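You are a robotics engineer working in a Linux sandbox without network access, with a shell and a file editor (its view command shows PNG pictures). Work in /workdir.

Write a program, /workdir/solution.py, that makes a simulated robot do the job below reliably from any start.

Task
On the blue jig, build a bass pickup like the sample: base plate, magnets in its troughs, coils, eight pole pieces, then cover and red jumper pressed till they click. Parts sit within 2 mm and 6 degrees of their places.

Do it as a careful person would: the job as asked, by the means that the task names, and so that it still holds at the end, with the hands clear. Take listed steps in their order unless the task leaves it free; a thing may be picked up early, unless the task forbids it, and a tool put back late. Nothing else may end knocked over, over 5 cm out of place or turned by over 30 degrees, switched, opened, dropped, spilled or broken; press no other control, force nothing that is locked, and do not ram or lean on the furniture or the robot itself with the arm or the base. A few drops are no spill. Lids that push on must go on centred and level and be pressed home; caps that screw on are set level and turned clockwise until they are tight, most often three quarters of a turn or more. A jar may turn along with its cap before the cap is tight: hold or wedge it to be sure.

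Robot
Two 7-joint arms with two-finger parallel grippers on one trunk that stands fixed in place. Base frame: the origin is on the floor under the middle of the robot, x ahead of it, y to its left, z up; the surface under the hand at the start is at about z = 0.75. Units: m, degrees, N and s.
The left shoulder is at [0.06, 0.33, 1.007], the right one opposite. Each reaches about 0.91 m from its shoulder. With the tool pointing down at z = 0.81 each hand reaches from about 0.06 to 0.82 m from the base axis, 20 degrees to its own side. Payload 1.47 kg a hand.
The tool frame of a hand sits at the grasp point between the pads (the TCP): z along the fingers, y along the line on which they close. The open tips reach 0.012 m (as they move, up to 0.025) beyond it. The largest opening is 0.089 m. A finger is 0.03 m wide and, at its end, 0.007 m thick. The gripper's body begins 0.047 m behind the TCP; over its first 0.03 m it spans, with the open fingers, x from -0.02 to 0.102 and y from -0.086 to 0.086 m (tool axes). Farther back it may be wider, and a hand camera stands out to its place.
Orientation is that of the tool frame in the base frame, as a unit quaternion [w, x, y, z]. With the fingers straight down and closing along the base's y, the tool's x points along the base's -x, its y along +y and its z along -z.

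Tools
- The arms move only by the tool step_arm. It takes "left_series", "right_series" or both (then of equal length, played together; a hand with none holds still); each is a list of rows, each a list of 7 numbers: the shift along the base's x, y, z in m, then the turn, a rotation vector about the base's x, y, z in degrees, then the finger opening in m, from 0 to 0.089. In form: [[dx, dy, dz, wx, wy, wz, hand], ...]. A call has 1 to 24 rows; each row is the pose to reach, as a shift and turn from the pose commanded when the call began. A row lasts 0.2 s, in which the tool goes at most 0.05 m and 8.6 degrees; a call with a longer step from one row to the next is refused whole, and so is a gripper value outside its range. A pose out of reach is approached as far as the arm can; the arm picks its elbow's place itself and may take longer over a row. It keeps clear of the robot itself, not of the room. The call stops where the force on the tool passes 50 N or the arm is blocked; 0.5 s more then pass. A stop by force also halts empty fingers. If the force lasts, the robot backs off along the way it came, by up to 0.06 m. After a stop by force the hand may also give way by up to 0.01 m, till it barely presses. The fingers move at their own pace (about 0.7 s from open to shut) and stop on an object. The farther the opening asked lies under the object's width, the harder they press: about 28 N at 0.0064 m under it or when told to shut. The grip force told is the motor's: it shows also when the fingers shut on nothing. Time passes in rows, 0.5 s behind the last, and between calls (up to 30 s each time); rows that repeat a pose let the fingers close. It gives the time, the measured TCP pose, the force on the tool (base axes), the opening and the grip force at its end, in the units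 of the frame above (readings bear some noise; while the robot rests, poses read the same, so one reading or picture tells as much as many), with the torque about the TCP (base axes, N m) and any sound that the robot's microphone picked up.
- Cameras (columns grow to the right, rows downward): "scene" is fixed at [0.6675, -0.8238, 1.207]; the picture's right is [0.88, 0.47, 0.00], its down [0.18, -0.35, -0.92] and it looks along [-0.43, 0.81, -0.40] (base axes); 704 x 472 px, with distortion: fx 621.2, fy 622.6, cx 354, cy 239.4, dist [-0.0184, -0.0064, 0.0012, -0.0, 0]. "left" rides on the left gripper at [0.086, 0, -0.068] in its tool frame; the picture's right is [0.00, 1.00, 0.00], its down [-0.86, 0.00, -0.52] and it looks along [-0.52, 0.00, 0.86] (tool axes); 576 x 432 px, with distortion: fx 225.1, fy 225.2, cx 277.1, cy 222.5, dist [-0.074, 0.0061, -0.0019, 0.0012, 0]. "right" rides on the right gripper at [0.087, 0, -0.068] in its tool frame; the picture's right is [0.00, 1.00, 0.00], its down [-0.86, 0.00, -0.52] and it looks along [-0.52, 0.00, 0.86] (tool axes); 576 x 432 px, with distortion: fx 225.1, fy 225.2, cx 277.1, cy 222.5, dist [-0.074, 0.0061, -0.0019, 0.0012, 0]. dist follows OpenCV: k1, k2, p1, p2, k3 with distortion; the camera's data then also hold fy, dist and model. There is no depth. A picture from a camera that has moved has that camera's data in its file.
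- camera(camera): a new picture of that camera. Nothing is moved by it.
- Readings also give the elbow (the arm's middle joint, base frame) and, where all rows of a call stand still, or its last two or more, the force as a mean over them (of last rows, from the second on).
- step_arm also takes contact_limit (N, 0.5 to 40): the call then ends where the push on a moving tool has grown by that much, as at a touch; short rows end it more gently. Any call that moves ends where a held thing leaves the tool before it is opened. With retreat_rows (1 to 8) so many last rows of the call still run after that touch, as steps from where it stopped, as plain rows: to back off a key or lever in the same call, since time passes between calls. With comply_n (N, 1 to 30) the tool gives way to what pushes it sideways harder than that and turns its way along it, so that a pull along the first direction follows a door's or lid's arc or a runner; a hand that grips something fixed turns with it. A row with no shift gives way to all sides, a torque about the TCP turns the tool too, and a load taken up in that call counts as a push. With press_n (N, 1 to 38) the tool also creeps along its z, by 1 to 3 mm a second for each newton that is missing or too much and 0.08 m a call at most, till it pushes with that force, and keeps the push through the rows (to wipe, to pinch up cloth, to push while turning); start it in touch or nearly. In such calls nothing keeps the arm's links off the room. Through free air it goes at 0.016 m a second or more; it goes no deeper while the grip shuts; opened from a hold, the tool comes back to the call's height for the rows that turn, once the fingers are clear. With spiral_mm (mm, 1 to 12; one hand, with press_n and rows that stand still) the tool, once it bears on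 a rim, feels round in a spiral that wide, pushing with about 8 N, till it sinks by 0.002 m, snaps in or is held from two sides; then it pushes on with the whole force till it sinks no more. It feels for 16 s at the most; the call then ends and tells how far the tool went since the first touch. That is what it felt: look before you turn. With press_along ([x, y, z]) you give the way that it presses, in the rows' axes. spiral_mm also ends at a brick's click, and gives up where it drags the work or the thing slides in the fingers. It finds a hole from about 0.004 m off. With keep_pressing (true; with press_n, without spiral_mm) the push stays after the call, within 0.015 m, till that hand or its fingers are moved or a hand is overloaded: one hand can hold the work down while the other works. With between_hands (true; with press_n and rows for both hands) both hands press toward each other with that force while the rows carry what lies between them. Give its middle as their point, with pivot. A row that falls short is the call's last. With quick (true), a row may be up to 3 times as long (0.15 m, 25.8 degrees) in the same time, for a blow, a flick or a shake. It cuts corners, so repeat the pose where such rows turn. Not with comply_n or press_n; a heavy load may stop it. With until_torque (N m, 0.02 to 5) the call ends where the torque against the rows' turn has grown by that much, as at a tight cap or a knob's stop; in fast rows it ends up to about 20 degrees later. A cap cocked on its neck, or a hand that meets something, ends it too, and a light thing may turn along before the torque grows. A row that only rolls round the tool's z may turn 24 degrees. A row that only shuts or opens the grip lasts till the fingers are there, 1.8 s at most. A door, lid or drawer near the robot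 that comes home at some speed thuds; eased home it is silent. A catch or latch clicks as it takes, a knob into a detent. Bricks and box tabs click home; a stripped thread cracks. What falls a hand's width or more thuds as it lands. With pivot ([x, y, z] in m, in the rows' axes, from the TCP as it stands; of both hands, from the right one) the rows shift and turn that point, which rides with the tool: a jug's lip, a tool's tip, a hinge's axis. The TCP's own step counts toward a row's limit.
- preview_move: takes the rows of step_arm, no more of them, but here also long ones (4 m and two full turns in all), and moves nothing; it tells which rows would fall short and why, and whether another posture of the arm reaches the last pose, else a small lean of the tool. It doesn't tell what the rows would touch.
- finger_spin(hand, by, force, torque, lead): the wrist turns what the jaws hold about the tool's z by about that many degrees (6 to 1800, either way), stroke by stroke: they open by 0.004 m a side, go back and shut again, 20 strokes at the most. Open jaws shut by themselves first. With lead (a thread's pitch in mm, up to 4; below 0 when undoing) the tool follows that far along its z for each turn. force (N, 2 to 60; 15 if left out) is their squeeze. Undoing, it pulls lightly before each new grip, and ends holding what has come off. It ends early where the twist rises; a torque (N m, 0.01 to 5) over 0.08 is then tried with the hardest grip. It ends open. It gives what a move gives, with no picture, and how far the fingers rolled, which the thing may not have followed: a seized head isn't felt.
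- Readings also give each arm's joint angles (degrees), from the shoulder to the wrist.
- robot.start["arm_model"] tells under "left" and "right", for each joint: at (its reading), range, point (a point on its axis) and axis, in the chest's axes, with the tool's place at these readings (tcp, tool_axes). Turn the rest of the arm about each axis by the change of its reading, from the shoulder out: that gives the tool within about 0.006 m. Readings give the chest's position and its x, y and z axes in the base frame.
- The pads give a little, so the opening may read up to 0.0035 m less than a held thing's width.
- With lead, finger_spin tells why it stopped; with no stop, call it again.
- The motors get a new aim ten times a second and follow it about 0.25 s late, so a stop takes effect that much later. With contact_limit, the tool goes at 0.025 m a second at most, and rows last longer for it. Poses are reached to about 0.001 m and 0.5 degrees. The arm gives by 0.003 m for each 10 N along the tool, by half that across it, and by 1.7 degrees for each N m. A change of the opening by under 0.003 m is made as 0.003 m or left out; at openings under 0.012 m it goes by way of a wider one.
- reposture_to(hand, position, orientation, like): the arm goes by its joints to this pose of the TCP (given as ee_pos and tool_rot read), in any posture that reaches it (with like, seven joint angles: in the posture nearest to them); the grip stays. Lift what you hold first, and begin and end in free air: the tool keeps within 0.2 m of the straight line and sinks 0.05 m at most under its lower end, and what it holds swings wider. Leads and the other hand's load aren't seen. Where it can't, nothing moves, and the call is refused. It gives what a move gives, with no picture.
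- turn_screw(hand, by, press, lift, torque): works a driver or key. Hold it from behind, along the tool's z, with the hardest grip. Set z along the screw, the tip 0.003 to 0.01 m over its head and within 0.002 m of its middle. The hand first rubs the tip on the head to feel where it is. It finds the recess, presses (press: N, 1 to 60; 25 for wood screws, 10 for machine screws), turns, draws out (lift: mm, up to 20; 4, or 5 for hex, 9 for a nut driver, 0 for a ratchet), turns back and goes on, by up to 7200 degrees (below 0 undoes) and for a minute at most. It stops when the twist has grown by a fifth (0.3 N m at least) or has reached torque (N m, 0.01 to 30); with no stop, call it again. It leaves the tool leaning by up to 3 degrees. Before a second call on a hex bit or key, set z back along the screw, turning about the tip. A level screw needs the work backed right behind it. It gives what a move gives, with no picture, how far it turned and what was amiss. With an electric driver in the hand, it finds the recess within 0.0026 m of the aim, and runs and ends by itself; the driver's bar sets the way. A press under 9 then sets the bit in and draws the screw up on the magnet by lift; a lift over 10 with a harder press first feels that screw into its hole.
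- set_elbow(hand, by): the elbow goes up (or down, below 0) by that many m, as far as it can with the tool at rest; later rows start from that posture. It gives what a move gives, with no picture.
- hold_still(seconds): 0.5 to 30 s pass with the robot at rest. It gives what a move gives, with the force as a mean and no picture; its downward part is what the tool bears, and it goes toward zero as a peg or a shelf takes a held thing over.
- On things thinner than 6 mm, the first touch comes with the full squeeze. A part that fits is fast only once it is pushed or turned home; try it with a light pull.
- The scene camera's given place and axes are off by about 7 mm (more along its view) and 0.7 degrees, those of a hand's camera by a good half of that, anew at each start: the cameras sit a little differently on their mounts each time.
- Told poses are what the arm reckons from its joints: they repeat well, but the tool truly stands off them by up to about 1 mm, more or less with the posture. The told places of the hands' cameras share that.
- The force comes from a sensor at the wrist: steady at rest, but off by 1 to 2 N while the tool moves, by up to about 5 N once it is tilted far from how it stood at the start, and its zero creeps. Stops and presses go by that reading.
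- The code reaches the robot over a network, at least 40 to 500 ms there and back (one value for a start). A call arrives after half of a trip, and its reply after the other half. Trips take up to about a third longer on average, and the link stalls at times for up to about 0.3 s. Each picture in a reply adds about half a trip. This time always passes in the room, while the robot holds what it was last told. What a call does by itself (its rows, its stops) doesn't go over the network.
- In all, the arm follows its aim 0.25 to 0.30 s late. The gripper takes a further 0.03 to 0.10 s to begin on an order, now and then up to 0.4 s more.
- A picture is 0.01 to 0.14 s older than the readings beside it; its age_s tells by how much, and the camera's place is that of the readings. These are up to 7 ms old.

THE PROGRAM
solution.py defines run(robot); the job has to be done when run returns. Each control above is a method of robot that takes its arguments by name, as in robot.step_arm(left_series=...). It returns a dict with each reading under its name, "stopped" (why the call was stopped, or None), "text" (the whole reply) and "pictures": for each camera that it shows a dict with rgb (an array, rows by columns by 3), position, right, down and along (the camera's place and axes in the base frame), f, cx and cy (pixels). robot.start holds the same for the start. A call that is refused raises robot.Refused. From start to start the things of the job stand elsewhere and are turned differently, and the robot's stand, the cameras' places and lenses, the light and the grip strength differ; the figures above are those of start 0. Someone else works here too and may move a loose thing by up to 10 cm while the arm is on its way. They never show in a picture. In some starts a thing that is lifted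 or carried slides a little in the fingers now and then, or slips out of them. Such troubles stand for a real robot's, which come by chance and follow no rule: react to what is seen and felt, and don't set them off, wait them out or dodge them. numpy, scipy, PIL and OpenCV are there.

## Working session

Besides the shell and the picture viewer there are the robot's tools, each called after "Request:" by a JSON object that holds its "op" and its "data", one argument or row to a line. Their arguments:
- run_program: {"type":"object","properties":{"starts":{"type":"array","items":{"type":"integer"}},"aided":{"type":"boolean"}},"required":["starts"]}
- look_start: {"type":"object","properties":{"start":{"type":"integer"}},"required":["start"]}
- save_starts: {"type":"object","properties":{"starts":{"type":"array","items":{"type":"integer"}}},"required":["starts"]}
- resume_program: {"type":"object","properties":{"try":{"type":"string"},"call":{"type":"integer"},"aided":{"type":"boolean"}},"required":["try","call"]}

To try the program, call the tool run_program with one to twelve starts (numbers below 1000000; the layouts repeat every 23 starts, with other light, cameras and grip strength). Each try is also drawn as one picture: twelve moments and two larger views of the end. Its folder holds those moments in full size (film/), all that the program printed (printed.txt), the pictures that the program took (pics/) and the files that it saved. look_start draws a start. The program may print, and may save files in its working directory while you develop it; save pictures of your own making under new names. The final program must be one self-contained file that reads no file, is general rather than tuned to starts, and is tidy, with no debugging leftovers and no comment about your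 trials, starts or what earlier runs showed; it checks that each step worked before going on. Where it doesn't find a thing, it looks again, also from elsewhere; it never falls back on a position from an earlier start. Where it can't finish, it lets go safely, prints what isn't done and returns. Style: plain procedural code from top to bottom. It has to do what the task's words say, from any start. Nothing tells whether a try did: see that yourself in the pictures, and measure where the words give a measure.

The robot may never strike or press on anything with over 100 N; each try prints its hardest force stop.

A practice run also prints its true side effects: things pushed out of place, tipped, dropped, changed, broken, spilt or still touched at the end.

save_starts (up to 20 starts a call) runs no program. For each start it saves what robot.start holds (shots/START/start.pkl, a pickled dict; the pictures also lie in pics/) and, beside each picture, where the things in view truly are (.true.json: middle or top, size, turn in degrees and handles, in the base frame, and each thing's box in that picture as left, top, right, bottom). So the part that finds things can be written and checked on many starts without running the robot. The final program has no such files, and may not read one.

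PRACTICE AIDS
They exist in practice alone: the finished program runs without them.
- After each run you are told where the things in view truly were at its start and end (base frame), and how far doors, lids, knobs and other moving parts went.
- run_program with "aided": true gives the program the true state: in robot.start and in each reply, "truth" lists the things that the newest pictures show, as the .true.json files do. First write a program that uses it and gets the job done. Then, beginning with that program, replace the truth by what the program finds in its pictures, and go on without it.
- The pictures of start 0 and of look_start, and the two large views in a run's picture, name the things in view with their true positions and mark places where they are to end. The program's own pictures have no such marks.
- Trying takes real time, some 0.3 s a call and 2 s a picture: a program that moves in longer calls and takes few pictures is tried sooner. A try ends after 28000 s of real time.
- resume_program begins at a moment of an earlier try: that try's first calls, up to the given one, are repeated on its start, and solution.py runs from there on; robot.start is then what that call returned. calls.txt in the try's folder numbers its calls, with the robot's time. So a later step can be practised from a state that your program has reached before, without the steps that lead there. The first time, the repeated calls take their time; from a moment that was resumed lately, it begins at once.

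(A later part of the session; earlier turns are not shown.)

```bash
cd /workdir && cat src/e_locate.py src/f_plan.py
```

```text
# ---------------------------------------------------------------- locating a loose part

def look_at(hand, point):
    """Two close views of a spot, from either side."""
    over = pointing_at(hand, point, 0.085, spare=0.02)
    poses = [drawn_in(hand, raised(over @ frame(y=side))) for side in (-0.04, 0.04)]
    views = []
    for pose in sorted(poses, key=lambda pose: apart(pose, state["aim"][hand])):
        travel(hand, pose, OPEN)
        views.append(take_view(hand))
    return views


def view_from(hand, eye, point):
    """A view of a spot with the camera near `eye`, or None if the arm cannot bring it there."""
    options = []
    for yaw in bearing(hand, point) + np.arange(-150, 151, 15):
        for tilt in range(-30, 46, 15):
            pose = hand_frame(eye, yaw, tilt) @ frame(*-CAMERA_PLACE)
            pose = drawn_in(hand, raised(pose))
            place = apply(pose, CAMERA_PLACE)
            off_axis = np.degrees(np.arccos(unit(point - place) @ pose[:3, :3] @ CAMERA_AXIS))
            if reachable(hand, pose, -MM) and off_axis < 22 and norm(place - eye) < 0.06:
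                options.append((norm(place - eye) * 3000 + off_axis + abs(tilt) + norm(turn_between(state["aim"][hand], pose)) / 4, pose))
    if not options:
        return None
    travel(hand, min(options, key=lambda entry: entry[0])[1], OPEN)
    return take_view(hand)


def refine(part, views, pose):
    """Fits a part found by its shade; one that lies about flat is set level."""
    small = is_small(part)
    starts = [pose @ frame(yaw=yaw) for yaw in (range(0, 180, 30) if part is LYING_JUMPER else [0])]
    leeway = (3, 3, 3, 0.01, 0.01, 0.01 if part["round"] else 12) if small else (3, 3, 4, part["size"][1] * 100, 5, 4)
    pose, share = max((fit(part["outline"], views, start, leeway, (4, 3, 2, 2) if small else (10, 6, 3, 2, 2)) for start in starts),
                      key=lambda entry: entry[1])
    if np.abs(pose[2, :2]) @ part["size"][:2] / 2 < 0.0025:
        base = min((TABLE, TABLE + 0.009, TABLE + 0.012, TABLE + JIG_TOP), key=lambda z: abs(z - pose[2, 3]))
        base = base if abs(base - pose[2, 3]) < 0.0025 else pose[2, 3]
        pose, share = fit(part["outline"], views, level(pose, base), (1, 1, 0.6, 0.01, 0.01, leeway[5] / 3), (2, 2))
    return pose, share


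def terminal_first(views, pose):
    """Turns the plate's frame so that the grey washer of the terminal lies where the drawing has it."""
    washer = TERMINAL + circle(3.6) * MM
    turns = [pose, pose @ frame(yaw=180)]
    greyness = [min([mean_at([view], apply(turn, washer), lambda view: share_of(view, SILVER)) for view in views
                     if visible(view, apply(turn, washer)).mean() > 0.7] or [0.2]) for turn in turns]
    return turns[int(np.argmax(greyness))]


def hollowness(view, end):
    """How dark the middle of an end of the jumper is against its rim: near 1 at the closed end."""
    hole, wall = (mean_at([view], apply(end, circle(radius) * MM), lambda view: colours(view)[..., 0]) for radius in (0.8, 4.2))
    return hole / max(wall, 1)


def closed_end_first(hand, pose):
    """Looks into the lying jumper's ends and turns its frame so that the open one is toward -x; None if it cannot tell."""
    turns, hollows = [pose, pose @ frame(yaw=180)], [None, None]
    for k in np.argsort([apart(turn @ frame(-0.1), state["aim"][hand]) for turn in turns]):
        view = view_from(hand, apply(turns[k], [-0.11, 0, 0.135]), apply(pose, [0, 0, 0.006]))
        if view is not None:
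            seen, _ = fit(LYING_JUMPER["outline"], [view], turns[k], (2, 2, 0.3, 0.01, 0.01, 4), (4, 3, 2))
            hollows[k] = hollowness(view, seen @ LYING_JUMPER["upright"])
            if hollows[k] < 0.6:
                break
    return None if hollows == [None, None] else turns[int(np.argmin([0.8 if value is None else value for value in hollows]))]


def misses_at(pose):
    """How often the hand has come away empty from a place."""
    return sum(apart(pose, other) < 0.008 for other in state["missed"])


def off_jig(point):
    """How far a point lies outside the jig's footprint (below 0 inside)."""
    return float(beyond(JIG, apply(inverse(state["bench"]), point)))


def loose(part, pose):
    """Whether a sighting can be a loose part: it rests on something, it is none of the things that stay where they are,
    and the hand has not missed it time and again."""
    outside, height = off_jig(pose[:3, 3]), pose[2, 3] - TABLE
    if not (0.008 if outside < 0 else -0.008) < height < (0.045 if outside < part["size"][0] / 2 else 0.013 if is_small(part) else 0.025):
        return False
    for fixture, place, _ in state["fixtures"]:
        distance = beyond(fixture, apply(inverse(place), pose[:3, 3]))
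        if fixture["name"] == part["name"]:
            if distance < 0.004 and (is_small(part) or abs(pose[:3, 0] @ place[:3, 0]) > 0.99):
                return False
        elif distance < 0 and (fixture is STAND or (fixture is PIN and is_small(part))):
            return False
    return misses_at(pose) < 3


def spills_over(part, views, pose):
    """How much of the band round a part has its shade too, as it would on a larger thing of that colour."""
    bands = [silhouette(view, *body(part, pose, 0.005)) & ~silhouette(view, *body(part, pose, 0.0015)) for view in views]
    return max(share_of(view, *part["shades"])[band].sum() / max(band.sum(), 1) for view, band in zip(views, bands))


def leads(kinds, views, centre, half_length, half_width, bases=None):
    """Loose parts of some kinds that the views may show, as (score, part, pose)."""
    found = [(score, part, pose) for part in kinds for score, pose in search(part, views, centre, half_length, half_width, bases)]
    return sorted([entry for entry in found if loose(*entry[1:])], key=lambda entry: -entry[0])


def credibility(part, views, pose, score, share):
    """Rates a fit by its scores for shade and for edges: 2 for a loose part whose pose is known, 1 for one that
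    seems to lean on something, 0 for anything else."""
    if not loose(part, pose) or (part["shades"][0] is RED and spills_over(part, views, pose) > 0.08):
        return 0
    if part is LYING_POLE:
        return 2 * (score > 0.7)
    if share > 0.42 and score + share > 1.12 and slant(pose) < 25:
        return 2
    return int(not is_small(part) and score > 0.55 and score + share > 0.95)


def best_sighting(kinds, views, point):
    """The likeliest loose part round a spot, as (kind, pose, whether the pose is sure), or None.

    An unsure one counts only near a place where a part got lost. A large one on the jig is in the way and comes first.
    """
    reach, ranked = 0.05 + kinds[0]["size"][0], []
    bases = (0, 6, 12, 17, 22, 28, 36) if off_jig(point) < 0.05 else (0, 6, 12)
    for score, part, pose in leads(kinds, views, frame(*point), reach, reach, bases if len(views) > 1 else None)[:4]:
        pose, share = refine(part, views, pose)
        rating = credibility(part, views, pose, score, share)
        near = any(norm(pose[:2, 3] - lost[:2]) < 0.13 for lost in state["lost"])
        if rating == 2 or (rating and near):
            merit = score + (0.7 if part is LYING_POLE else share) - 6 * norm(pose[:2, 3] - point[:2])
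            ranked.append(((near and off_jig(pose[:3, 3]) < 0 and not is_small(part), rating, merit), part, pose, rating == 2))
    return max(ranked, key=lambda entry: entry[0])[1:] if ranked else None


def inspect(kinds, point):
    """Looks closely at a spot; a small part may show from one side only. Returns what `best_sighting` does."""
    hand = nearer_hand(point)
    views = look_at(hand, point)
    state["tried"].append(point)
    groups = [views] + [[view] for view in views] * is_small(kinds[0])
    found = next(filter(None, (best_sighting(kinds, group, point) for group in groups)), None)
    if found is None:
        carve(views, point, 0.1)
        return None
    part, pose, sure = found
    state["tried"].append(pose[:3, 3])
    carve(views, pose[:3, 3], 0.1, without=body(part, pose @ frame(z=0.002 * (part is PLATE)), 0.002))
    underside = plan_grid(pose, *(part["size"][:2] / 2 - 0.002), CELL / 2)
    state["heights"][cells(underside)] = np.where(underside[..., 2] > TABLE + 0.004, underside[..., 2] - TABLE, 0)
    if part is PLATE:
        pose = terminal_first(views, pose)
    if part is JUMPER and max(hollowness(view, pose @ frame(z=part["size"][2])) for view in views) < 0.7:
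        part = UPTURNED_JUMPER
    if part is LYING_JUMPER:
        pose = closed_end_first(hand, pose)
    return None if pose is None else (part, pose, sure)


def untried(found, least, count):
    """The spots of the best few leads that have had no close look yet."""
    spots = (pose[:3, 3] for score, _, pose in sorted(found, key=lambda entry: -entry[0]) if score > least)
    return itertools.islice((spot for spot in spots if all(norm(spot[:2] - point[:2]) > 0.012 for point in state["tried"])), count)


def survey_leads(kinds, surveys):
    """The spots that are worth a close look; the more surveys it has taken, the fainter they may be."""
    area = (0.58, 0.27) if surveys else (0.49, 0.205)
    yield from untried(leads(kinds, state["survey"], state["bench"], *area), 0.66 - 0.1 * surveys, 3)
    if surveys and is_small(kinds[0]):
        yield from untried([entry for view in state["survey"] for entry in leads(kinds, [view], view["tool"], 0.13, 0.13)], 0.7, 12)


def spots_to_try(kinds, hint):
    """Where to look for a part: where it was last seen, then round about, then by new looks over the whole bench."""
    for point in itertools.chain([] if hint is None else [hint], survey_leads(kinds, 0), state["lost"][-1:]):
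        yield point
        views = look_down_at([point + [x, y, 0] for x, y in ((-0.05, -0.07), (0.06, -0.07), (0.06, 0.07), (-0.05, 0.07))], 0.14)
        yield from untried(leads(kinds, views, frame(*point), 0.2, 0.2), 0.4, 1)
    for surveys in (1, 2):
        survey(wide=surveys > 1)
        yield from survey_leads(kinds, surveys)


def locate(kinds, hint):
    """Finds a loose part, as `best_sighting` gives it. Places where the hand has missed time and again come last."""
    found = next(filter(None, (inspect(kinds, point) for point in spots_to_try(kinds, hint))), None)
    if found is None and state["missed"]:
        hint, state["missed"] = state["missed"][-1][:3, 3], []
        return inspect(kinds, hint)
    return found


# ---------------------------------------------------------------- choosing grips
# A plan holds a hand, the tool's pose on the part at the pick (`take`) and once the fingers have shut (`grip`),
# the fingers' opening, and the tool's pose for setting the part down (`put`), or None if it goes on the jig.
# A plan with a `drag` draws the part along by that much, with the shut fingers on its top.

def grip_on(part, yaw, tilt, floor, inset=None, offset=0.0):
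    """The tool in a part's frame. The pads' lowest corner is `floor` above its underside and `inset` off the middle
    of the grip, which lies `offset` toward the camera."""
    depth, slope = part["size"][2] - floor, np.tan(np.radians(max(abs(tilt), 1)))
    if inset is None:
        inset = min(depth * (1 / slope - slope) / 3, 0.015)
    side = 1 if tilt >= 0 else -1
    corner = apply(frame(yaw=yaw), [offset - side * inset, 0, floor])
    return hand_frame(corner, yaw, tilt) @ frame(side * 0.015, 0, -tip_length(part["size"][int(yaw % 180 == 0)] - 0.002))


def clash(tool, width, gap, ground=TABLE):
    """How many points of the hand would be inside things that stand higher than the ground under the part."""
    across = np.arange(width / 2 + 0.002, gap / 2 + 0.0105, 0.002)
    fingers = np.meshgrid(np.linspace(-0.017, 0.017, 10), np.r_[across, -across],
                          tip_length(width) - np.array([0, 0.005, 0.01, 0.016, 0.024, 0.034]))
    housing = [[x, y, z] for x, half, z in ((0.101, 0.05, -0.068), (0.02, 0.075, -0.047), (-0.022, 0.075, -0.047),
                                            (-0.061, 0.05, -0.1), (-0.13, 0.05, -0.21)) for y in np.linspace(-half, half, 11)]
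    points = apply(tool, np.vstack([np.reshape(fingers, (3, -1)).T, housing]))
    heights = heights_at(points)
    return float(np.sum((heights > ground - TABLE + 0.004) & (heights + MM > points[:, 2] - TABLE)))


def hindrance(plan, pose):
    """The cost of what stands in the way of a pick, and of its having failed before."""
    tool = pose @ plan["take"]
    failed = sum(hand == plan["hand"] and apart(tool, other) < 0.012 and norm(turn_between(tool, other)) < 10
                 for hand, other in state["failed"])
    return clash(tool, plan["width"], plan["gap"], pose[2, 3]) * (1 + len(state["failed"])) + 25 * failed


def opening_for(width, skew=0.0):
    skew = np.radians(abs(skew))
    return min((width + 0.03 * np.sin(skew)) / np.cos(skew) + 0.009 + 0.01 * skew, OPEN)


def awkwardness(hand, tool):
    """A small cost for poses near the limits of the arm, or None beyond them."""
    span, roll = posture(hand, tool)
    if not (0.2 < span < FULL_STRETCH - 0.003 and roll > 4):
        return None
    return max(span - 0.625, 0) * 400 + max(40 - roll, 0) / 5


def spins(part):
    """The turns that leave a part the same."""
    return range(0, 360, 15) if part["round"] else (0,) if part is PLATE or part is LYING_JUMPER else (0, 180)


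def final_grips(job):
    """The grips with which a hand can bring a part to its place, as (cost, hand, grip)."""
    part, grips = job["part"], []
    for hand in HANDS:
        for yaw in (0, 180):
            for tilt in (0, 8, -8, 12, -12, 17, -17):
                grip = grip_on(part, yaw, tilt, job["floor"], offset=-job["offset"] if yaw else job["offset"])
                cost = awkwardness(hand, state["jig"][hand] @ job["place"] @ grip)
                if cost is not None:
                    grips.append((cost + abs(tilt) ** 1.5, hand, grip))
    least = min([cost for cost, _, _ in grips], default=0)
    return [(cost - least, hand, grip) for cost, hand, grip in grips if cost < least + 25]


def crowding(pose, halves):
    """How many points of an area round a pose are taken up by things that stand higher than it."""
    return int(np.sum(heights_at(plan_grid(pose, *halves, 0.004)) > pose[2, 3] - TABLE + 0.004))


def ways_out(part, pose):
    """Shifts that bring a part to bare table, as (cost, shift), cheapest first. One that can roll goes lengthwise."""
    halves, ways = part["size"][:2] / 2, []
    for way in range(0, 360, 180 if "upright" in part else 30):
        direction, blocked = (level(pose) @ frame(yaw=way))[:3, 0], 0
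        repeats = sum(direction @ unit(earlier) > 0.8 for earlier in state["drags"])
        for distance in np.arange(0.01, 0.085, 0.01):
            blocked = max(blocked, crowding(shifted(level(pose, pose[2, 3]), direction * distance), halves - 0.002))
            if distance > 0.015:
                end = shifted(level(pose), direction * distance)
                cost = 2 * blocked + crowding(end, halves + [0.004, 0.014]) / 2 + 250 * distance + 150 * apart(end, state["bench"])
                ways.append((cost + 40 * repeats, direction * distance))
    return sorted(ways, key=lambda entry: entry[0])


def drags(part, pose):
    """Plans that draw a part out of a tight or a leaning place, as (cost, plan), cheapest first."""
    top, ways, plans = apply(pose, [0, 0, part["size"][2]]), ways_out(part, pose)[:30], []
    for hand, yaw, tilt in itertools.product(HANDS, range(0, 360, 30), (0, 20, 34, 48)):
        tool = hand_frame(top, heading(pose[:3, 0]) + yaw, tilt) @ frame(0.015 * (tilt > 0), 0, -tip_length(0))
        plan = {"hand": hand, "take": inverse(pose) @ tool, "width": 0.0, "gap": 0.0}
        strain = awkwardness(hand, tool)
        for cost, shift in ways if strain is not None else ():
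            if awkwardness(hand, shifted(tool, shift - UP * (pose[2, 3] - TABLE))) is not None:
                blocked = hindrance(plan, pose) + clash(shifted(tool, shift), 0.0, 0.0, pose[2, 3])
                plans.append((cost + strain + blocked + tilt / 2 + 5 * (yaw % 180 > 0), {**plan, "drag": shift}))
                break
    return [] if part["round"] else sorted(plans, key=lambda entry: entry[0])


def next_steps(job, part, pose):
    """Picks that lead straight on, to the jig or to the part's right side; as (cost, plan), cheapest first."""
    width, plans = part["size"][1], []
    grips = [(0, hand, grip_on(part, 180, *part["righting"][0])) for hand in HANDS] if part["righting"] else job["grips"]
    for cost, hand, grip in grips:
        for spin in spins(part):
            take = frame(yaw=spin) @ grip
            strain = awkwardness(hand, pose @ take)
            if strain is not None:
                plan = {"hand": hand, "take": take, "grip": grip, "width": width, "gap": opening_for(width), "put": None}
                plans.append((cost + strain + hindrance(plan, pose) + 3 * (hand != state["busy"]), plan))
    return sorted(plans, key=lambda entry: entry[0])


def fetching_grips(part):
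    """Grips that merely move a part, as (cost, take, grip, width, opening).

    The hand leans for reach, comes askew so that the part turns as the fingers shut, holds it by a mere end,
    or takes the plate by a pin.
    """
    floor = 0.004 if part["round"] else 0.0 if part is PLATE else 0.001
    skews = range(0, 180, 15) if part["round"] else range(-48, 49, 12) if not is_small(part) and part["size"][1] < 0.03 else (-12, 0, 12)
    for tilt in (0, 10, 20, 27, 34, 41, 48, 54, -10, -20, -30):
        for yaw in (0, 180) if part["round"] or part["size"][0] > 0.08 else (0, 90, 180, 270):
            width, span = part["size"][[1, 0] if yaw % 180 == 0 else [0, 1]]
            offsets = [0.0] + [0.015, 0.03] * int(span > 0.05) + [span / 2 + 0.006] * int(tilt == 0 and span < 0.095)
            for offset in {sign * offset for offset in offsets for sign in (-1, 1)}:
                grip = grip_on(part, yaw, tilt, floor, offset=offset)
                pivot = frame(yaw=yaw) @ frame(offset * (span > 0.05))
                for skew in skews if width < 0.06 else (0,):
                    askew = 0 if part["round"] else abs(skew)
                    cost = abs(tilt) / 2 + (askew + abs(offset) / MM / 2) * (3 if part is PLATE else 1) + 10 * (width > 0.06)
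                    take = pivot @ frame(yaw=skew) @ inverse(pivot) @ grip
                    yield cost, take, grip, width, opening_for(width, askew)
                    if askew == 0:
                        yield cost + 10, take, grip, width, max(width + 0.004, 0.0125)
        for x, y in COIL_PINS if part is PLATE and tilt >= 0 else ():
            for yaw in (50, 70, 90, 110, 130, 230, 250, 270, 290, 310):
                grip = frame(x - np.sign(x) * MM, y) @ grip_on(PIN, yaw, tilt, 0.0052)
                yield 50 + tilt / 2 + abs(yaw % 180 - 90) / 2, grip, grip, 0.0024, 0.0125


def fetches(part, pose):
    """The picks in reach that merely move a part, as (cost, plan), cheapest first."""
    plans = [(cost + strain, {"hand": hand, "take": take, "grip": grip, "width": width, "gap": gap})
             for cost, take, grip, width, gap in fetching_grips(part) for hand in HANDS
             if (strain := awkwardness(hand, pose @ take)) is not None]
    plans = sorted(plans, key=lambda entry: entry[0])[:600]
    return sorted([(cost + hindrance(plan, pose), plan) for cost, plan in plans], key=lambda entry: entry[0])


def free_spots(part, near):
    """Level poses where a part has bare table around it, the handiest first. The plate may also lie across the jig."""
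    half = part["size"][:2] / 2 + (0.02 if is_small(part) else 0.009)
    room = np.vstack([plan_grid(frame(), *halves, 0.006).reshape(-1, 3) for halves in (half, (0.02, part["size"][1] / 2 + 0.016))])
    table = plan_grid(state["bench"], 0.48, 0.16, 0.016).reshape(-1, 3)
    areas = [(table[heights_at(table) == 0], range(0, 180, 15), 0.004)]
    if part is PLATE:
        areas.append((plan_grid(state["bench"] @ frame(z=JIG_TOP), 0.008, 0.016, 0.008).reshape(-1, 3), (75, 90, 105), 0.016))
    spots = []
    for places, yaws, ground in areas:
        for yaw in np.add(yaws, heading(state["bench"][:3, 0])):
            blocked = np.sum(heights_at(places[:, None] + apply(frame(yaw=yaw), room)) > ground, 1)
            costs = norm(places - near) * 50 + norm(places - state["bench"][:3, 3]) * 50 + blocked * 20
            spots += [(cost, place, yaw + turn) for cost, place in zip(costs[blocked < 2], places[blocked < 2]) for turn in (0, 180)]
    return [frame(*place, yaw=yaw) for _, place, yaw in sorted(spots, key=lambda entry: entry[0])[:4000]]


def tipping_put(part, plan, spot):
    """The tool's pose for letting a part go over a spot so that it tips onto its next side."""
    _, tilt, roll = part["righting"]
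    put = hand_frame([0, 0, 0], heading(spot[:3, 0]), tilt) @ frame(roll=roll)
    held = put @ inverse(plan["grip"])
    middle = body(part, held)[0][:3, 3]
    bottom = min(middle[2] - np.abs(held[2, :3]) @ part["size"] / 2, lowest(put, plan["width"]))
    return shifted(put, spot[:3, 3] - [*middle[:2], bottom])


def best_put(job, part, plan, start, spots):
    """The cheapest way to set down what a plan holds so that the work can go on, as (cost, tool pose)."""
    hand, options = plan["hand"], []
    for rank, spot in enumerate(spots):
        put = tipping_put(part, plan, spot) if "tips" in plan else spot @ plan["grip"]
        strain = awkwardness(hand, put)
        if strain is None or clash(put, plan["width"], plan["gap"], spot[2, 3]) > 2:
            continue
        following = next_steps(job, job["part"] if "tips" in plan else part, spot)
        if following:
            options.append((strain + following[0][0] + rank / 40 + norm(turn_between(start, put)) / 20, put))
        if len(options) > (6 if is_small(job["part"]) and (part["round"] or "tips" in plan) else 40):
            break
    return min(options, key=lambda entry: entry[0]) if options else None


def choose(job, part, pose, sure):
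    """The best plan for a loose part, or None."""
    if (not sure or misses_at(pose) > 1) and (plans := drags(part, pose)):
        return plans[0][1]
    onward = next_steps(job, part, pose)
    if part["righting"]:
        choices, picks = [], [(cost, {**plan, "tips": True}) for cost, plan in onward[:2]]
    elif onward and onward[0][0] < 35:
        return onward[0][1]
    else:
        choices, picks = onward[:1], []
    spots, tried = free_spots(job["part"], pose[:3, 3]), []
    for cost, plan in sorted(picks + [(cost + 30, plan) for cost, plan in fetches(part, pose)], key=lambda entry: entry[0]):
        if len(tried) > 8 or any(total < cost for total, _ in choices):
            break
        if "tips" in plan or not any(hand == plan["hand"] and np.allclose(grip[:3, :3], plan["grip"][:3, :3]) for hand, grip in tried):
            tried += [(plan["hand"], plan["grip"])] * ("tips" not in plan)
            found = best_put(job, part, plan, pose @ plan["take"], spots)
            if found is not None:
                choices.append((cost + found[0] / 2, {**plan, "put": found[1]}))
    if not choices or (misses_at(pose) and hindrance(min(choices, key=lambda entry: entry[0])[1], pose) > 40):
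        choices += [(cost + 70, plan) for cost, plan in drags(part, pose)[:1]]
    return min(choices, key=lambda entry: entry[0])[1] if choices else None
```

```bash
cd /workdir && cat src/g_act.py src/h_main.py
```

```text
# ---------------------------------------------------------------- picking up, setting down and seating

def settle(hand, goal):
    """Goes to a pose close by and takes out what the arm misses it by."""
    move(hand, goal, rest=2)
    for _ in range(2):
        miss = goal[:3, 3] - measured(hand)[:3, 3]
        if 0.45 * MM < norm(miss[:2]) < 0.003:
            move(hand, shifted(state["aim"][hand], 0.6 * miss), rest=1)


def lower(hand, height, limit=4):
    """Feels straight down to a height of the TCP. Returns how far above it the hand ended."""
    start = state["aim"][hand]
    drop = measured(hand)[2, 3] - height
    depths = np.r_[np.arange(0, drop - 0.007, 0.004)[1:], np.arange(max(drop - 0.007, MM), drop, MM), drop]
    play(hand, [shifted(start, -UP * depth) for depth in depths], contact_limit=limit)
    return measured(hand)[2, 3] - height


def press(hand, force, poses=None):
    """Pushes down with a force, standing still or moving through some poses."""
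    return play(hand, poses or [state["aim"][hand]] * 10, press_n=force, press_along=[0, 0, -1])


def latched():
    """Whether the last sound of a catch was its click, and not its coming loose."""
    return max(state["heard"].rfind("snap"), state["heard"].rfind("click")) > state["heard"].rfind("pop")


def press_home(hand, forces):
    """Pushes harder and harder until a catch clicks or the hand sinks away, then eases off."""
    height = measured(hand)[2, 3]
    for force in forces:
        if latched() or measured(hand)[2, 3] < height - 0.005 or press(hand, force):
            break
    press(hand, 2)


def wiggle(hand, goal, reach):
    """Slides a held part to and fro round its place under a light push, so that it drops in."""
    path = [(0, 0), (1, 0), (-1, 0), (-1, 0.45), (1, 0.45), (1, -0.45), (-1, -0.45), (0, 0)]
    centre = shifted(goal, UP * (state["aim"][hand][2, 3] - goal[2, 3]))
    along = np.cross(centre[:3, 1], UP)
    stops = [shifted(centre, reach * (x * along + y * centre[:3, 1])) for x, y in path]
    poses = [pose for start, end in zip(stops, stops[1:]) for pose in rows_between(hand, start, end, 0.51 * reach)]
    press(hand, 4, stops[:1] * 2 + poses + stops[-1:] * 2)


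def feel_top(hand, part, pose, grip):
    """Touches a part's top with the shut fingertips, held as in a grip. Returns how far above its expected height it is."""
    touching = pose @ shifted(grip, UP * (part["size"][2] - lowest(grip, 0.0)))
    set_fingers(hand, 0.0)
    move(hand, shifted(touching, UP * 0.009))
    return lower(hand, touching[2, 3] - 0.004, limit=3) - 0.004


def holding(hand, width):
    return finger_gap(hand) > max(width - 0.004, 0.0008)


def let_go(hand, width):
    """Opens the fingers a little and draws them up along their pads."""
    set_fingers(hand, max(width + 0.0035, 0.0125))
    pose = state["aim"][hand]
    move(hand, drawn_in(hand, shifted(pose, 0.022 * unit(UP - pose[2, 1] * pose[:3, 1]))), step=0.01)


def pick(plan, part, pose):
    """Takes a part after a last look at it. Returns the tool's pose on the part, or None if the hand does not have it."""
    hand, width, flat = plan["hand"], plan["width"], slant(pose) < 1
    hover = drawn_in(hand, shifted(pose @ plan["take"], UP * (part["size"][2] + (0.022 if part is PLATE else 0.009))))
    stopped = travel(hand, hover, plan["gap"])
    if twisted(hand):
        stopped = travel(hand, hover, plan["gap"])
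    if stopped:
        return None
    tilt = 0.01 if flat else 0.5
    seen, share = fit(part["outline"], [take_view(hand)], pose, (1.5, 1.5, 0.2, tilt, tilt, 0.01 if part["round"] else 1.5), (5, 3, 2, 2))
    if share < (0.15 if part is LYING_POLE else 0.45) or apart(seen, pose) > 0.005:
        return None
    goal = seen @ plan["take"]
    if plan["put"] is None and (part is MAGNET or part is COIL):
        excess = feel_top(hand, part, seen, plan["take"])
        if abs(excess) > 0.003:
            return None
        goal[2, 3] += excess
        rise(hand, 0.004)
        set_fingers(hand, plan["gap"])
    move(hand, drawn_in(hand, shifted(goal, UP * (min(hover[2, 3] - 0.004, state["aim"][hand][2, 3]) - goal[2, 3]))))
    if flat and part is PLATE and width > 0.005:
        above_touch = lowest(goal, plan["gap"]) - seen[2, 3]
        if lower(hand, goal[2, 3] - above_touch - 0.004, limit=3) > 0.0068:
            return None
        goal[2, 3] = measured(hand)[2, 3] + above_touch
        move(hand, shifted(state["aim"][hand], UP * (above_touch + 0.0002)))
    elif lower(hand, goal[2, 3]) > 0.002:
        return None
    set_fingers(hand, 0.0)
    miss = inverse(goal) @ measured(hand)
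    if not holding(hand, width) or (plan["put"] is None and finger_gap(hand) > width + 0.003):
        return None
    if rise(hand, 0.012) or not holding(hand, width):
        return None
    return plan["grip"] @ frame(miss[0, 3], 0, miss[2, 3], pitch=turn_between(np.eye(4), miss)[1])


def drag(plan, pose):
    """Feels for a part's top with the shut fingers and draws it along under a light push."""
    hand, touching = plan["hand"], pose @ plan["take"]
    if not travel(hand, drawn_in(hand, shifted(touching, UP * 0.024)), 0.0):
        move(hand, shifted(touching, UP * 0.02))
        depths = np.arange(0.0015, 0.02 + min(0.008, apply(touching, [0, 0, tip_length(0)])[2] - TABLE - 0.002), 0.0015)
        if play(hand, [shifted(state["aim"][hand], -UP * depth) for depth in depths], contact_limit=3):
            start = state["aim"][hand]
            path = rows_between(hand, start, shifted(start, plan["drag"]), 0.004)
            play(hand, [start] * 2 + path, press_n=3, press_along=[0, 0, -1], comply_n=8)
        rise(hand, 0.025)


def set_down(hand, put, width):
    """Carries a part to a free spot and leaves it there. Returns whether it stayed in the hand on the way."""
    if not carry(hand, shifted(put, UP * 0.012), 0.004 if width > 0.005 else 0.025):
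        move(hand, shifted(put, UP * 0.008))
    held = holding(hand, width)
    if held:
        lower(hand, put[2, 3] - 0.003, limit=3)
    let_go(hand, width)
    return held


def sight_jig(view, landmarks, blockers):
    """Where a view shows the jig, moved as far as the landmarks on it have shifted."""
    jig, _ = fit(JIG["outline"], [view], state["jig"][view["hand"]], (1.5, 1.5, 0.4, 0.15, 0.15, 0.4), (4, 3, 2), blockers)
    return jig if landmarks is None else fit(landmarks, [view], jig, (0.7, 0.7, 0.01, 0.01, 0.01, 0.5), (4, 3, 2), blockers)[0]


def line_up(job, hand, grip):
    """Looks at the held part and at its place in one picture. Returns the tool's pose for that place."""
    part, view = job["part"], take_view(hand)
    expected, turn = view["tool"] @ inverse(grip), 0.02 if part["round"] else 1
    held, share = fit(part["outline"], [view], expected, (2, 0.5, 0.4 if part["round"] else 1.2, 0.3 * turn, 3 * turn, 0.6 * turn))
    if norm(turn_between(expected, held)) < 1.5 and abs(held[2, 3] - expected[2, 3]) < 0.0016:
        held, share = fit(part["outline"], [view], expected, (0.7, 0.4, 0.3, 0.1 * turn, 0.15 * turn, 0.4 * turn), (4, 3, 2))
    held = held if share > 0.4 else expected
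    jig = sight_jig(view, job["landmarks"], [body(part, held, 0.002)])
    return level(jig, jig[2, 3]) @ job["place"] @ inverse(held) @ view["tool"]


def seat(job, hand, grip):
    """Brings a held part over its place and feels it in. Returns whether it went down.

    Where the fingertips let it enter only a little, it is first set on the edge, to feel it drop from there.
    """
    width, entry = job["part"]["size"][1], job["entry"]
    goal = state["jig"][hand] @ job["place"] @ grip
    if carry(hand, shifted(goal, UP * job["hover"]), job["floor"]):
        return False
    state["heard"] = ""
    for reach in (0.0016, 0.0024, 0.0034):
        goal = line_up(job, hand, grip)
        if apart(goal, measured(hand)) > 0.003 or norm(turn_between(measured(hand), goal)) > 1.5:
            move(hand, shifted(goal, UP * job["hover"]), rest=2)
            goal = line_up(job, hand, grip)
        bottom = goal[2, 3] + max(0, state["jig"][hand][2, 3] + JIG_TOP + job["clear"] - lowest(goal, width - 0.002))
        edge_height = goal[2, 3] + entry
        aside = state["jig"][hand][:3, 1] * np.sign(job["place"][1, 3]) * 0.002 * (edge_height - bottom < 0.0035)
        settle(hand, shifted(goal, UP * (entry + 0.0025) + aside))
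        centre = shifted(state["aim"][hand], -aside)
        lower(hand, bottom - 0.002)
        enough = measured(hand)[2, 3] - 0.0009 if aside.any() else bottom + min(0.45 * (edge_height - bottom), 0.004 if job["clicks"] else 0.003)
        if holding(hand, width) and measured(hand)[2, 3] > enough:
            wiggle(hand, centre, reach)
        if not holding(hand, width):
            return False
        if measured(hand)[2, 3] < enough:
            if job["clicks"]:
                press_home(hand, (10, 14, 18, 22, 26))
            return True
        move(hand, shifted(state["aim"][hand], UP * (goal[2, 3] + job["hover"] - state["aim"][hand][2, 3])), step=0.01, rest=2)
    return False


def bedded(job, hand, grip):
    """Feels whether a part lies right down in its place, and slides it in with the fingertips where it does not."""
    place = state["jig"][hand] @ job["place"]
    for reach in (0.0016, 0.0026, 0.0036, None):
        excess = feel_top(hand, job["part"], place, grip)
        if excess > 0.0011 and reach:
            wiggle(hand, place @ grip, reach)
        rise(hand, 0.009)
        if excess <= 0.0011:
            return excess > -0.0018
    return False


def push_home(job, hand):
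    """Presses a part that sits in its place with the fingertips: the cover on both ends, the jumper on its top."""
    part = job["part"]
    gap, yaws = (0.07, (90, 270)) if part is COVER else (0.0, (0, 180))
    top = apply(state["jig"][hand] @ job["place"], [job["offset"], 0, part["size"][2]])
    for tilt in (0, 4, 8, 12):
        for yaw in np.add(yaws, heading((state["jig"][hand] @ job["place"])[:3, 0])):
            tool = hand_frame(top, yaw, tilt) @ frame(z=-tip_length(gap))
            if awkwardness(hand, tool) is not None and not travel(hand, shifted(tool, UP * 0.012), gap):
                if lower(hand, tool[2, 3] - 0.004) > 0.001:
                    press_home(hand, (14, 20, 26, 32, 37))
                return rise(hand, 0.022)
    return None


def views_of_jig(hand):
    """Two views of the work, their cameras' places corrected by where they show it."""
    jig = state["jig"][hand]
    return [{**view, "told": jig @ inverse(sight_jig(view, None, ())) @ view["told"]}
            for view in look_at(hand, apply(jig, [0, 0, 0.02]))]


def sighted(job, views):
    """A part's pose on the jig if the views show it lying level in its place, else None."""
    part, place = job["part"], job["place"]
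    expected, turn = state["jig"][views[0]["hand"]] @ place, 0.01 if part["round"] else 2
    if part is POLE:
        return place if mean_at(views, apply(expected, (circle(1) + 14 * UP) * MM), lambda view: colours(view)[..., 2]) > 50 else None
    if part is MAGNET:
        spine = apply(expected, np.linspace([-34, 0, 5], [34, 0, 5], 18) * MM)
        return place if mean_at(views, spine, lambda view: share_of(view, STEEL, BLACK)) > 0.6 else None
    pose, share = fit(part["outline"], views, expected, (2, 2, 2, turn / 2, turn, turn), (5, 3, 2, 2))
    miss = inverse(expected) @ pose
    roll, pitch, yaw = np.abs(turn_between(np.eye(4), miss))
    lift = miss[2, 3] + np.radians([pitch, roll]) @ part["size"][:2] / 2
    return place @ level(miss, 0) if share > 0.4 and norm(miss[:2, 3]) < 0.003 and yaw < 3 and -0.003 < lift < 0.0036 else None


def secure(job, hand, grip):
    """Checks a part that the hand hovers over, and presses it down or home where need be.

    Returns its pose on the jig, or None if it is not in its place.
    """
    if job["part"] is POLE:
        return sighted(job, [take_view(hand)])
    place = sighted(job, views_of_jig(hand)) if job["clicks"] or bedded(job, hand, grip) else None
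    if place is not None and job["clicks"] and not latched():
        push_home(job, hand)
        return sighted(job, views_of_jig(hand)) if latched() else None
    return place


def note(job, place):
    """Records where on the jig a part lies, or with None that its place is empty."""
    state["fixtures"] = [entry for entry in state["fixtures"] if entry[1] is not job["pose"]]
    job["fitted"], job["pose"] = place, None if place is None else state["bench"] @ place
    if place is not None:
        state["fixtures"].append((job["part"], job["pose"], place[2, 3] + job["part"]["size"][2]))


def carry_out(job, part, pose, plan):
    """Takes a loose part one move further. Returns where it was last, and whether all went as planned."""
    hand, width = plan["hand"], plan["width"]
    grip = None if "drag" in plan else pick(plan, part, pose)
    if grip is None:
        state["failed"].append((hand, pose @ plan["take"]))
        state["missed"].append(pose)
        if "drag" in plan:
            drag(plan, pose)
            state["drags"].append(plan["drag"])
        else:
            let_go(hand, plan["gap"] - 0.0035)
        return pose[:3, 3] + plan.get("drag", 0), False
    if plan["put"] is not None:
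        planned = set_down(hand, plan["put"], width)
    elif planned := seat(job, hand, grip):
        let_go(hand, width)
        note(job, secure(job, hand, grip))
        return (state["bench"] @ job["place"])[:3, 3], job["fitted"] is not None
    elif holding(hand, width):
        aside = best_put(job, part, plan, state["aim"][hand], free_spots(part, pose[:3, 3]))
        set_down(hand, pose @ plan["take"] if aside is None else aside[1], width)
    return level(measured(hand) @ inverse(grip))[:3, 3], planned


def check_for_fallen(jobs):
    """Looks whether a part has ended in one of the empty places by itself, and makes sure of it."""
    views = views_of_jig(state["busy"])
    for job in jobs:
        if job["fitted"] is None and sighted(job, views) is not None:
            for _, hand, grip in sorted(final_grips(job), key=lambda entry: entry[0])[:1]:
                hover = shifted(state["jig"][hand] @ job["place"] @ grip, UP * (job["part"]["size"][2] + 0.012))
                if not travel(hand, drawn_in(hand, hover), 0.0125):
                    note(job, secure(job, hand, grip))


def fit_one(job, jobs):
    """Finds a part, moves it until a hand can take it well, and puts it in its place. Returns whether that worked."""
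    job["grips"], hint = final_grips(job), None
    state.update(heard="", failed=[], missed=[], drags=[])
    for _ in range(14 if job["grips"] else 0):
        found = locate(job["kinds"], hint)
        plan = found and choose(job, *found)
        if not plan:
            break
        hint, planned = carry_out(job, *found[:2], plan)
        if not planned:
            state["lost"].append(hint)
            if off_jig(hint) < 0.08:
                check_for_fallen(jobs)
        if job["fitted"] is not None:
            return True
    return False


def fit_all(name, jobs):
    """Fits the parts of one step and looks them over once more. Returns whether all of them are in place."""
    state["lost"] = []
    for _ in range(3):
        for job in jobs:
            if any(other["fitted"] is not None for other in jobs):
                job.update(job["beside"])
            if job["fitted"] is None and not fit_one(job, jobs):
                return False
        views = views_of_jig(state["busy"]) if len(jobs) > 1 else None
        for job in jobs if views else ():
            note(job, sighted(job, views))
        if all(job["fitted"] is not None for job in jobs):
            state["left"].remove(name)
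            return True
        state["lost"].append(state["bench"][:3, 3])
    return False


# ---------------------------------------------------------------- the job

def begin(robot):
    start = robot.start
    state.update(robot=robot, reading=start, heard="", busy=None, fixtures=[], jig={})
    state["left"] = ["base plate", "magnets", "coils", "pole pieces", "cover", "red jumper"]
    state["shoulder"] = {hand: np.add(start["chest position"], start["arm_model"][hand]["point"][0]) for hand in HANDS}
    state["aim"] = {hand: measured(hand) for hand in HANDS}
    state["gap"] = {hand: OPEN for hand in HANDS}
    state["mount"] = {hand: np.eye(4) for hand in HANDS}
    state["gain"] = {hand: np.ones(3, np.float32) for hand in HANDS}
    state["heights"] = np.full(plan_grid(frame(), *BENCH, CELL).shape[:2], CLUTTER)


def prepare():
    """Finds the jig, calibrates both hands on it and looks over the bench. Returns whether that worked."""
    for _ in range(3):
        jig = find_jig()
        for hand in HANDS:
            park(hand)
        if jig is not None and all(calibrate(hand, jig) for hand in HANDS):
            break
    else:
        return False
    jig = state["bench"] = level((state["jig"]["left"] + state["jig"]["right"]) / 2)
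    survey()
    state["fixtures"] = [(JIG, jig, JIG_TOP)] + [(PIN, jig @ frame(side * 0.056, -side * 0.013), 0.025) for side in (-1, 1)]
    for _, pose in search(SAMPLE, state["survey"], jig, *BENCH, least=0.3)[:1]:
        state["fixtures"].append((STAND, shifted(pose, -0.014 * jig[:3, 1]), 0.035))
    return True


def step(kinds, place, landmarks, floor, entry, clear=0.0, hover=None, clicks=False, offset=0.0, beside=None):
    """One part to be fitted. Heights in mm: the fingertips hold it `floor` above its underside and stay `clear` above the jig;
    it begins to engage `entry` above its place. `beside` has the heights that hold once its neighbour is in."""
    heights = {"floor": floor, "entry": entry, "clear": clear, "hover": hover or entry + 4, "offset": offset}
    return {"part": kinds[0], "kinds": kinds, "place": place, "landmarks": landmarks, "clicks": clicks, "fitted": None, "pose": None,
            "beside": {key: value * MM for key, value in (beside or {}).items()}, **{key: value * MM for key, value in heights.items()}}


def build():
    """Fits the parts in their order. Each place follows from where the parts under it are seen."""
    base = step([PLATE], frame(z=JIG_TOP), None, floor=0, entry=8)
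    if not fit_all("base plate", [base]):
        return
    plate, landmarks = base["fitted"], carried(base["fitted"], PLATE["outline"])
    state["fixtures"] += [(PIN, base["pose"] @ frame(x, y), JIG_TOP + 0.012) for x, y in COIL_PINS + [TERMINAL[:2]]]

    magnets = [step([MAGNET, SIDE_MAGNET, SHADED_MAGNET], plate @ frame(0, y * MM, 2 * MM), landmarks,
                    floor=1.6, entry=2, clear=4, hover=13) for y in (11.25, -11.25)]
    if not fit_all("magnets", magnets):
        return

    coils = [step([COIL, SIDE_COIL], plate @ frame(0, y * MM, 7 * MM), landmarks,
                  floor=2, entry=5, clear=7, hover=16, beside={"floor": 9.3, "clear": 20}) for y in (11.5, -11.5)]
    if not fit_all("coils", coils):
        return

    poles = []
    for coil, k in itertools.product(coils, range(len(BORES))):
        marks = carried(coil["fitted"], coil_outline(BORES[k:]))
        poles.append(step([POLE, LYING_POLE], coil["fitted"] @ frame(BORES[k][0] * MM), marks, floor=8, entry=13, clear=20, hover=21))
    if not fit_all("pole pieces", poles):
        return

    views = views_of_jig(state["busy"])
    middle = np.mean([coil["fitted"] if (seen := sighted(coil, views)) is None else seen for coil in coils], 0)
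    cover = step([COVER], level(middle, JIG_TOP + 4.6 * MM), None, floor=5, entry=16, clear=4, hover=25, clicks=True)
    if not fit_all("cover", [cover]):
        return

    fit_all("red jumper", [step([JUMPER, LYING_JUMPER], plate @ frame(*TERMINAL[:2], 5.5 * MM), landmarks,
                                floor=5, entry=7.5, clear=4, hover=19.5, clicks=True, offset=8)])


def clear_away():
    """Sets down what a hand may still hold and takes both hands away from the work."""
    for hand in sorted(HANDS, key=lambda hand: hand != state["busy"]):
        if state["gap"][hand] == 0 and holding(hand, 0):
            lower(hand, TABLE + 0.012, limit=3)
            let_go(hand, finger_gap(hand))
        park(hand)


def run(robot):
    begin(robot)
    try:
        if prepare():
            build()
    except robot.Refused as refusal:
        print("The robot refused a move:", refusal)
    clear_away()
    print("Not done: " + ", ".join(state["left"]) + "." if state["left"] else "The pickup is built.")
```

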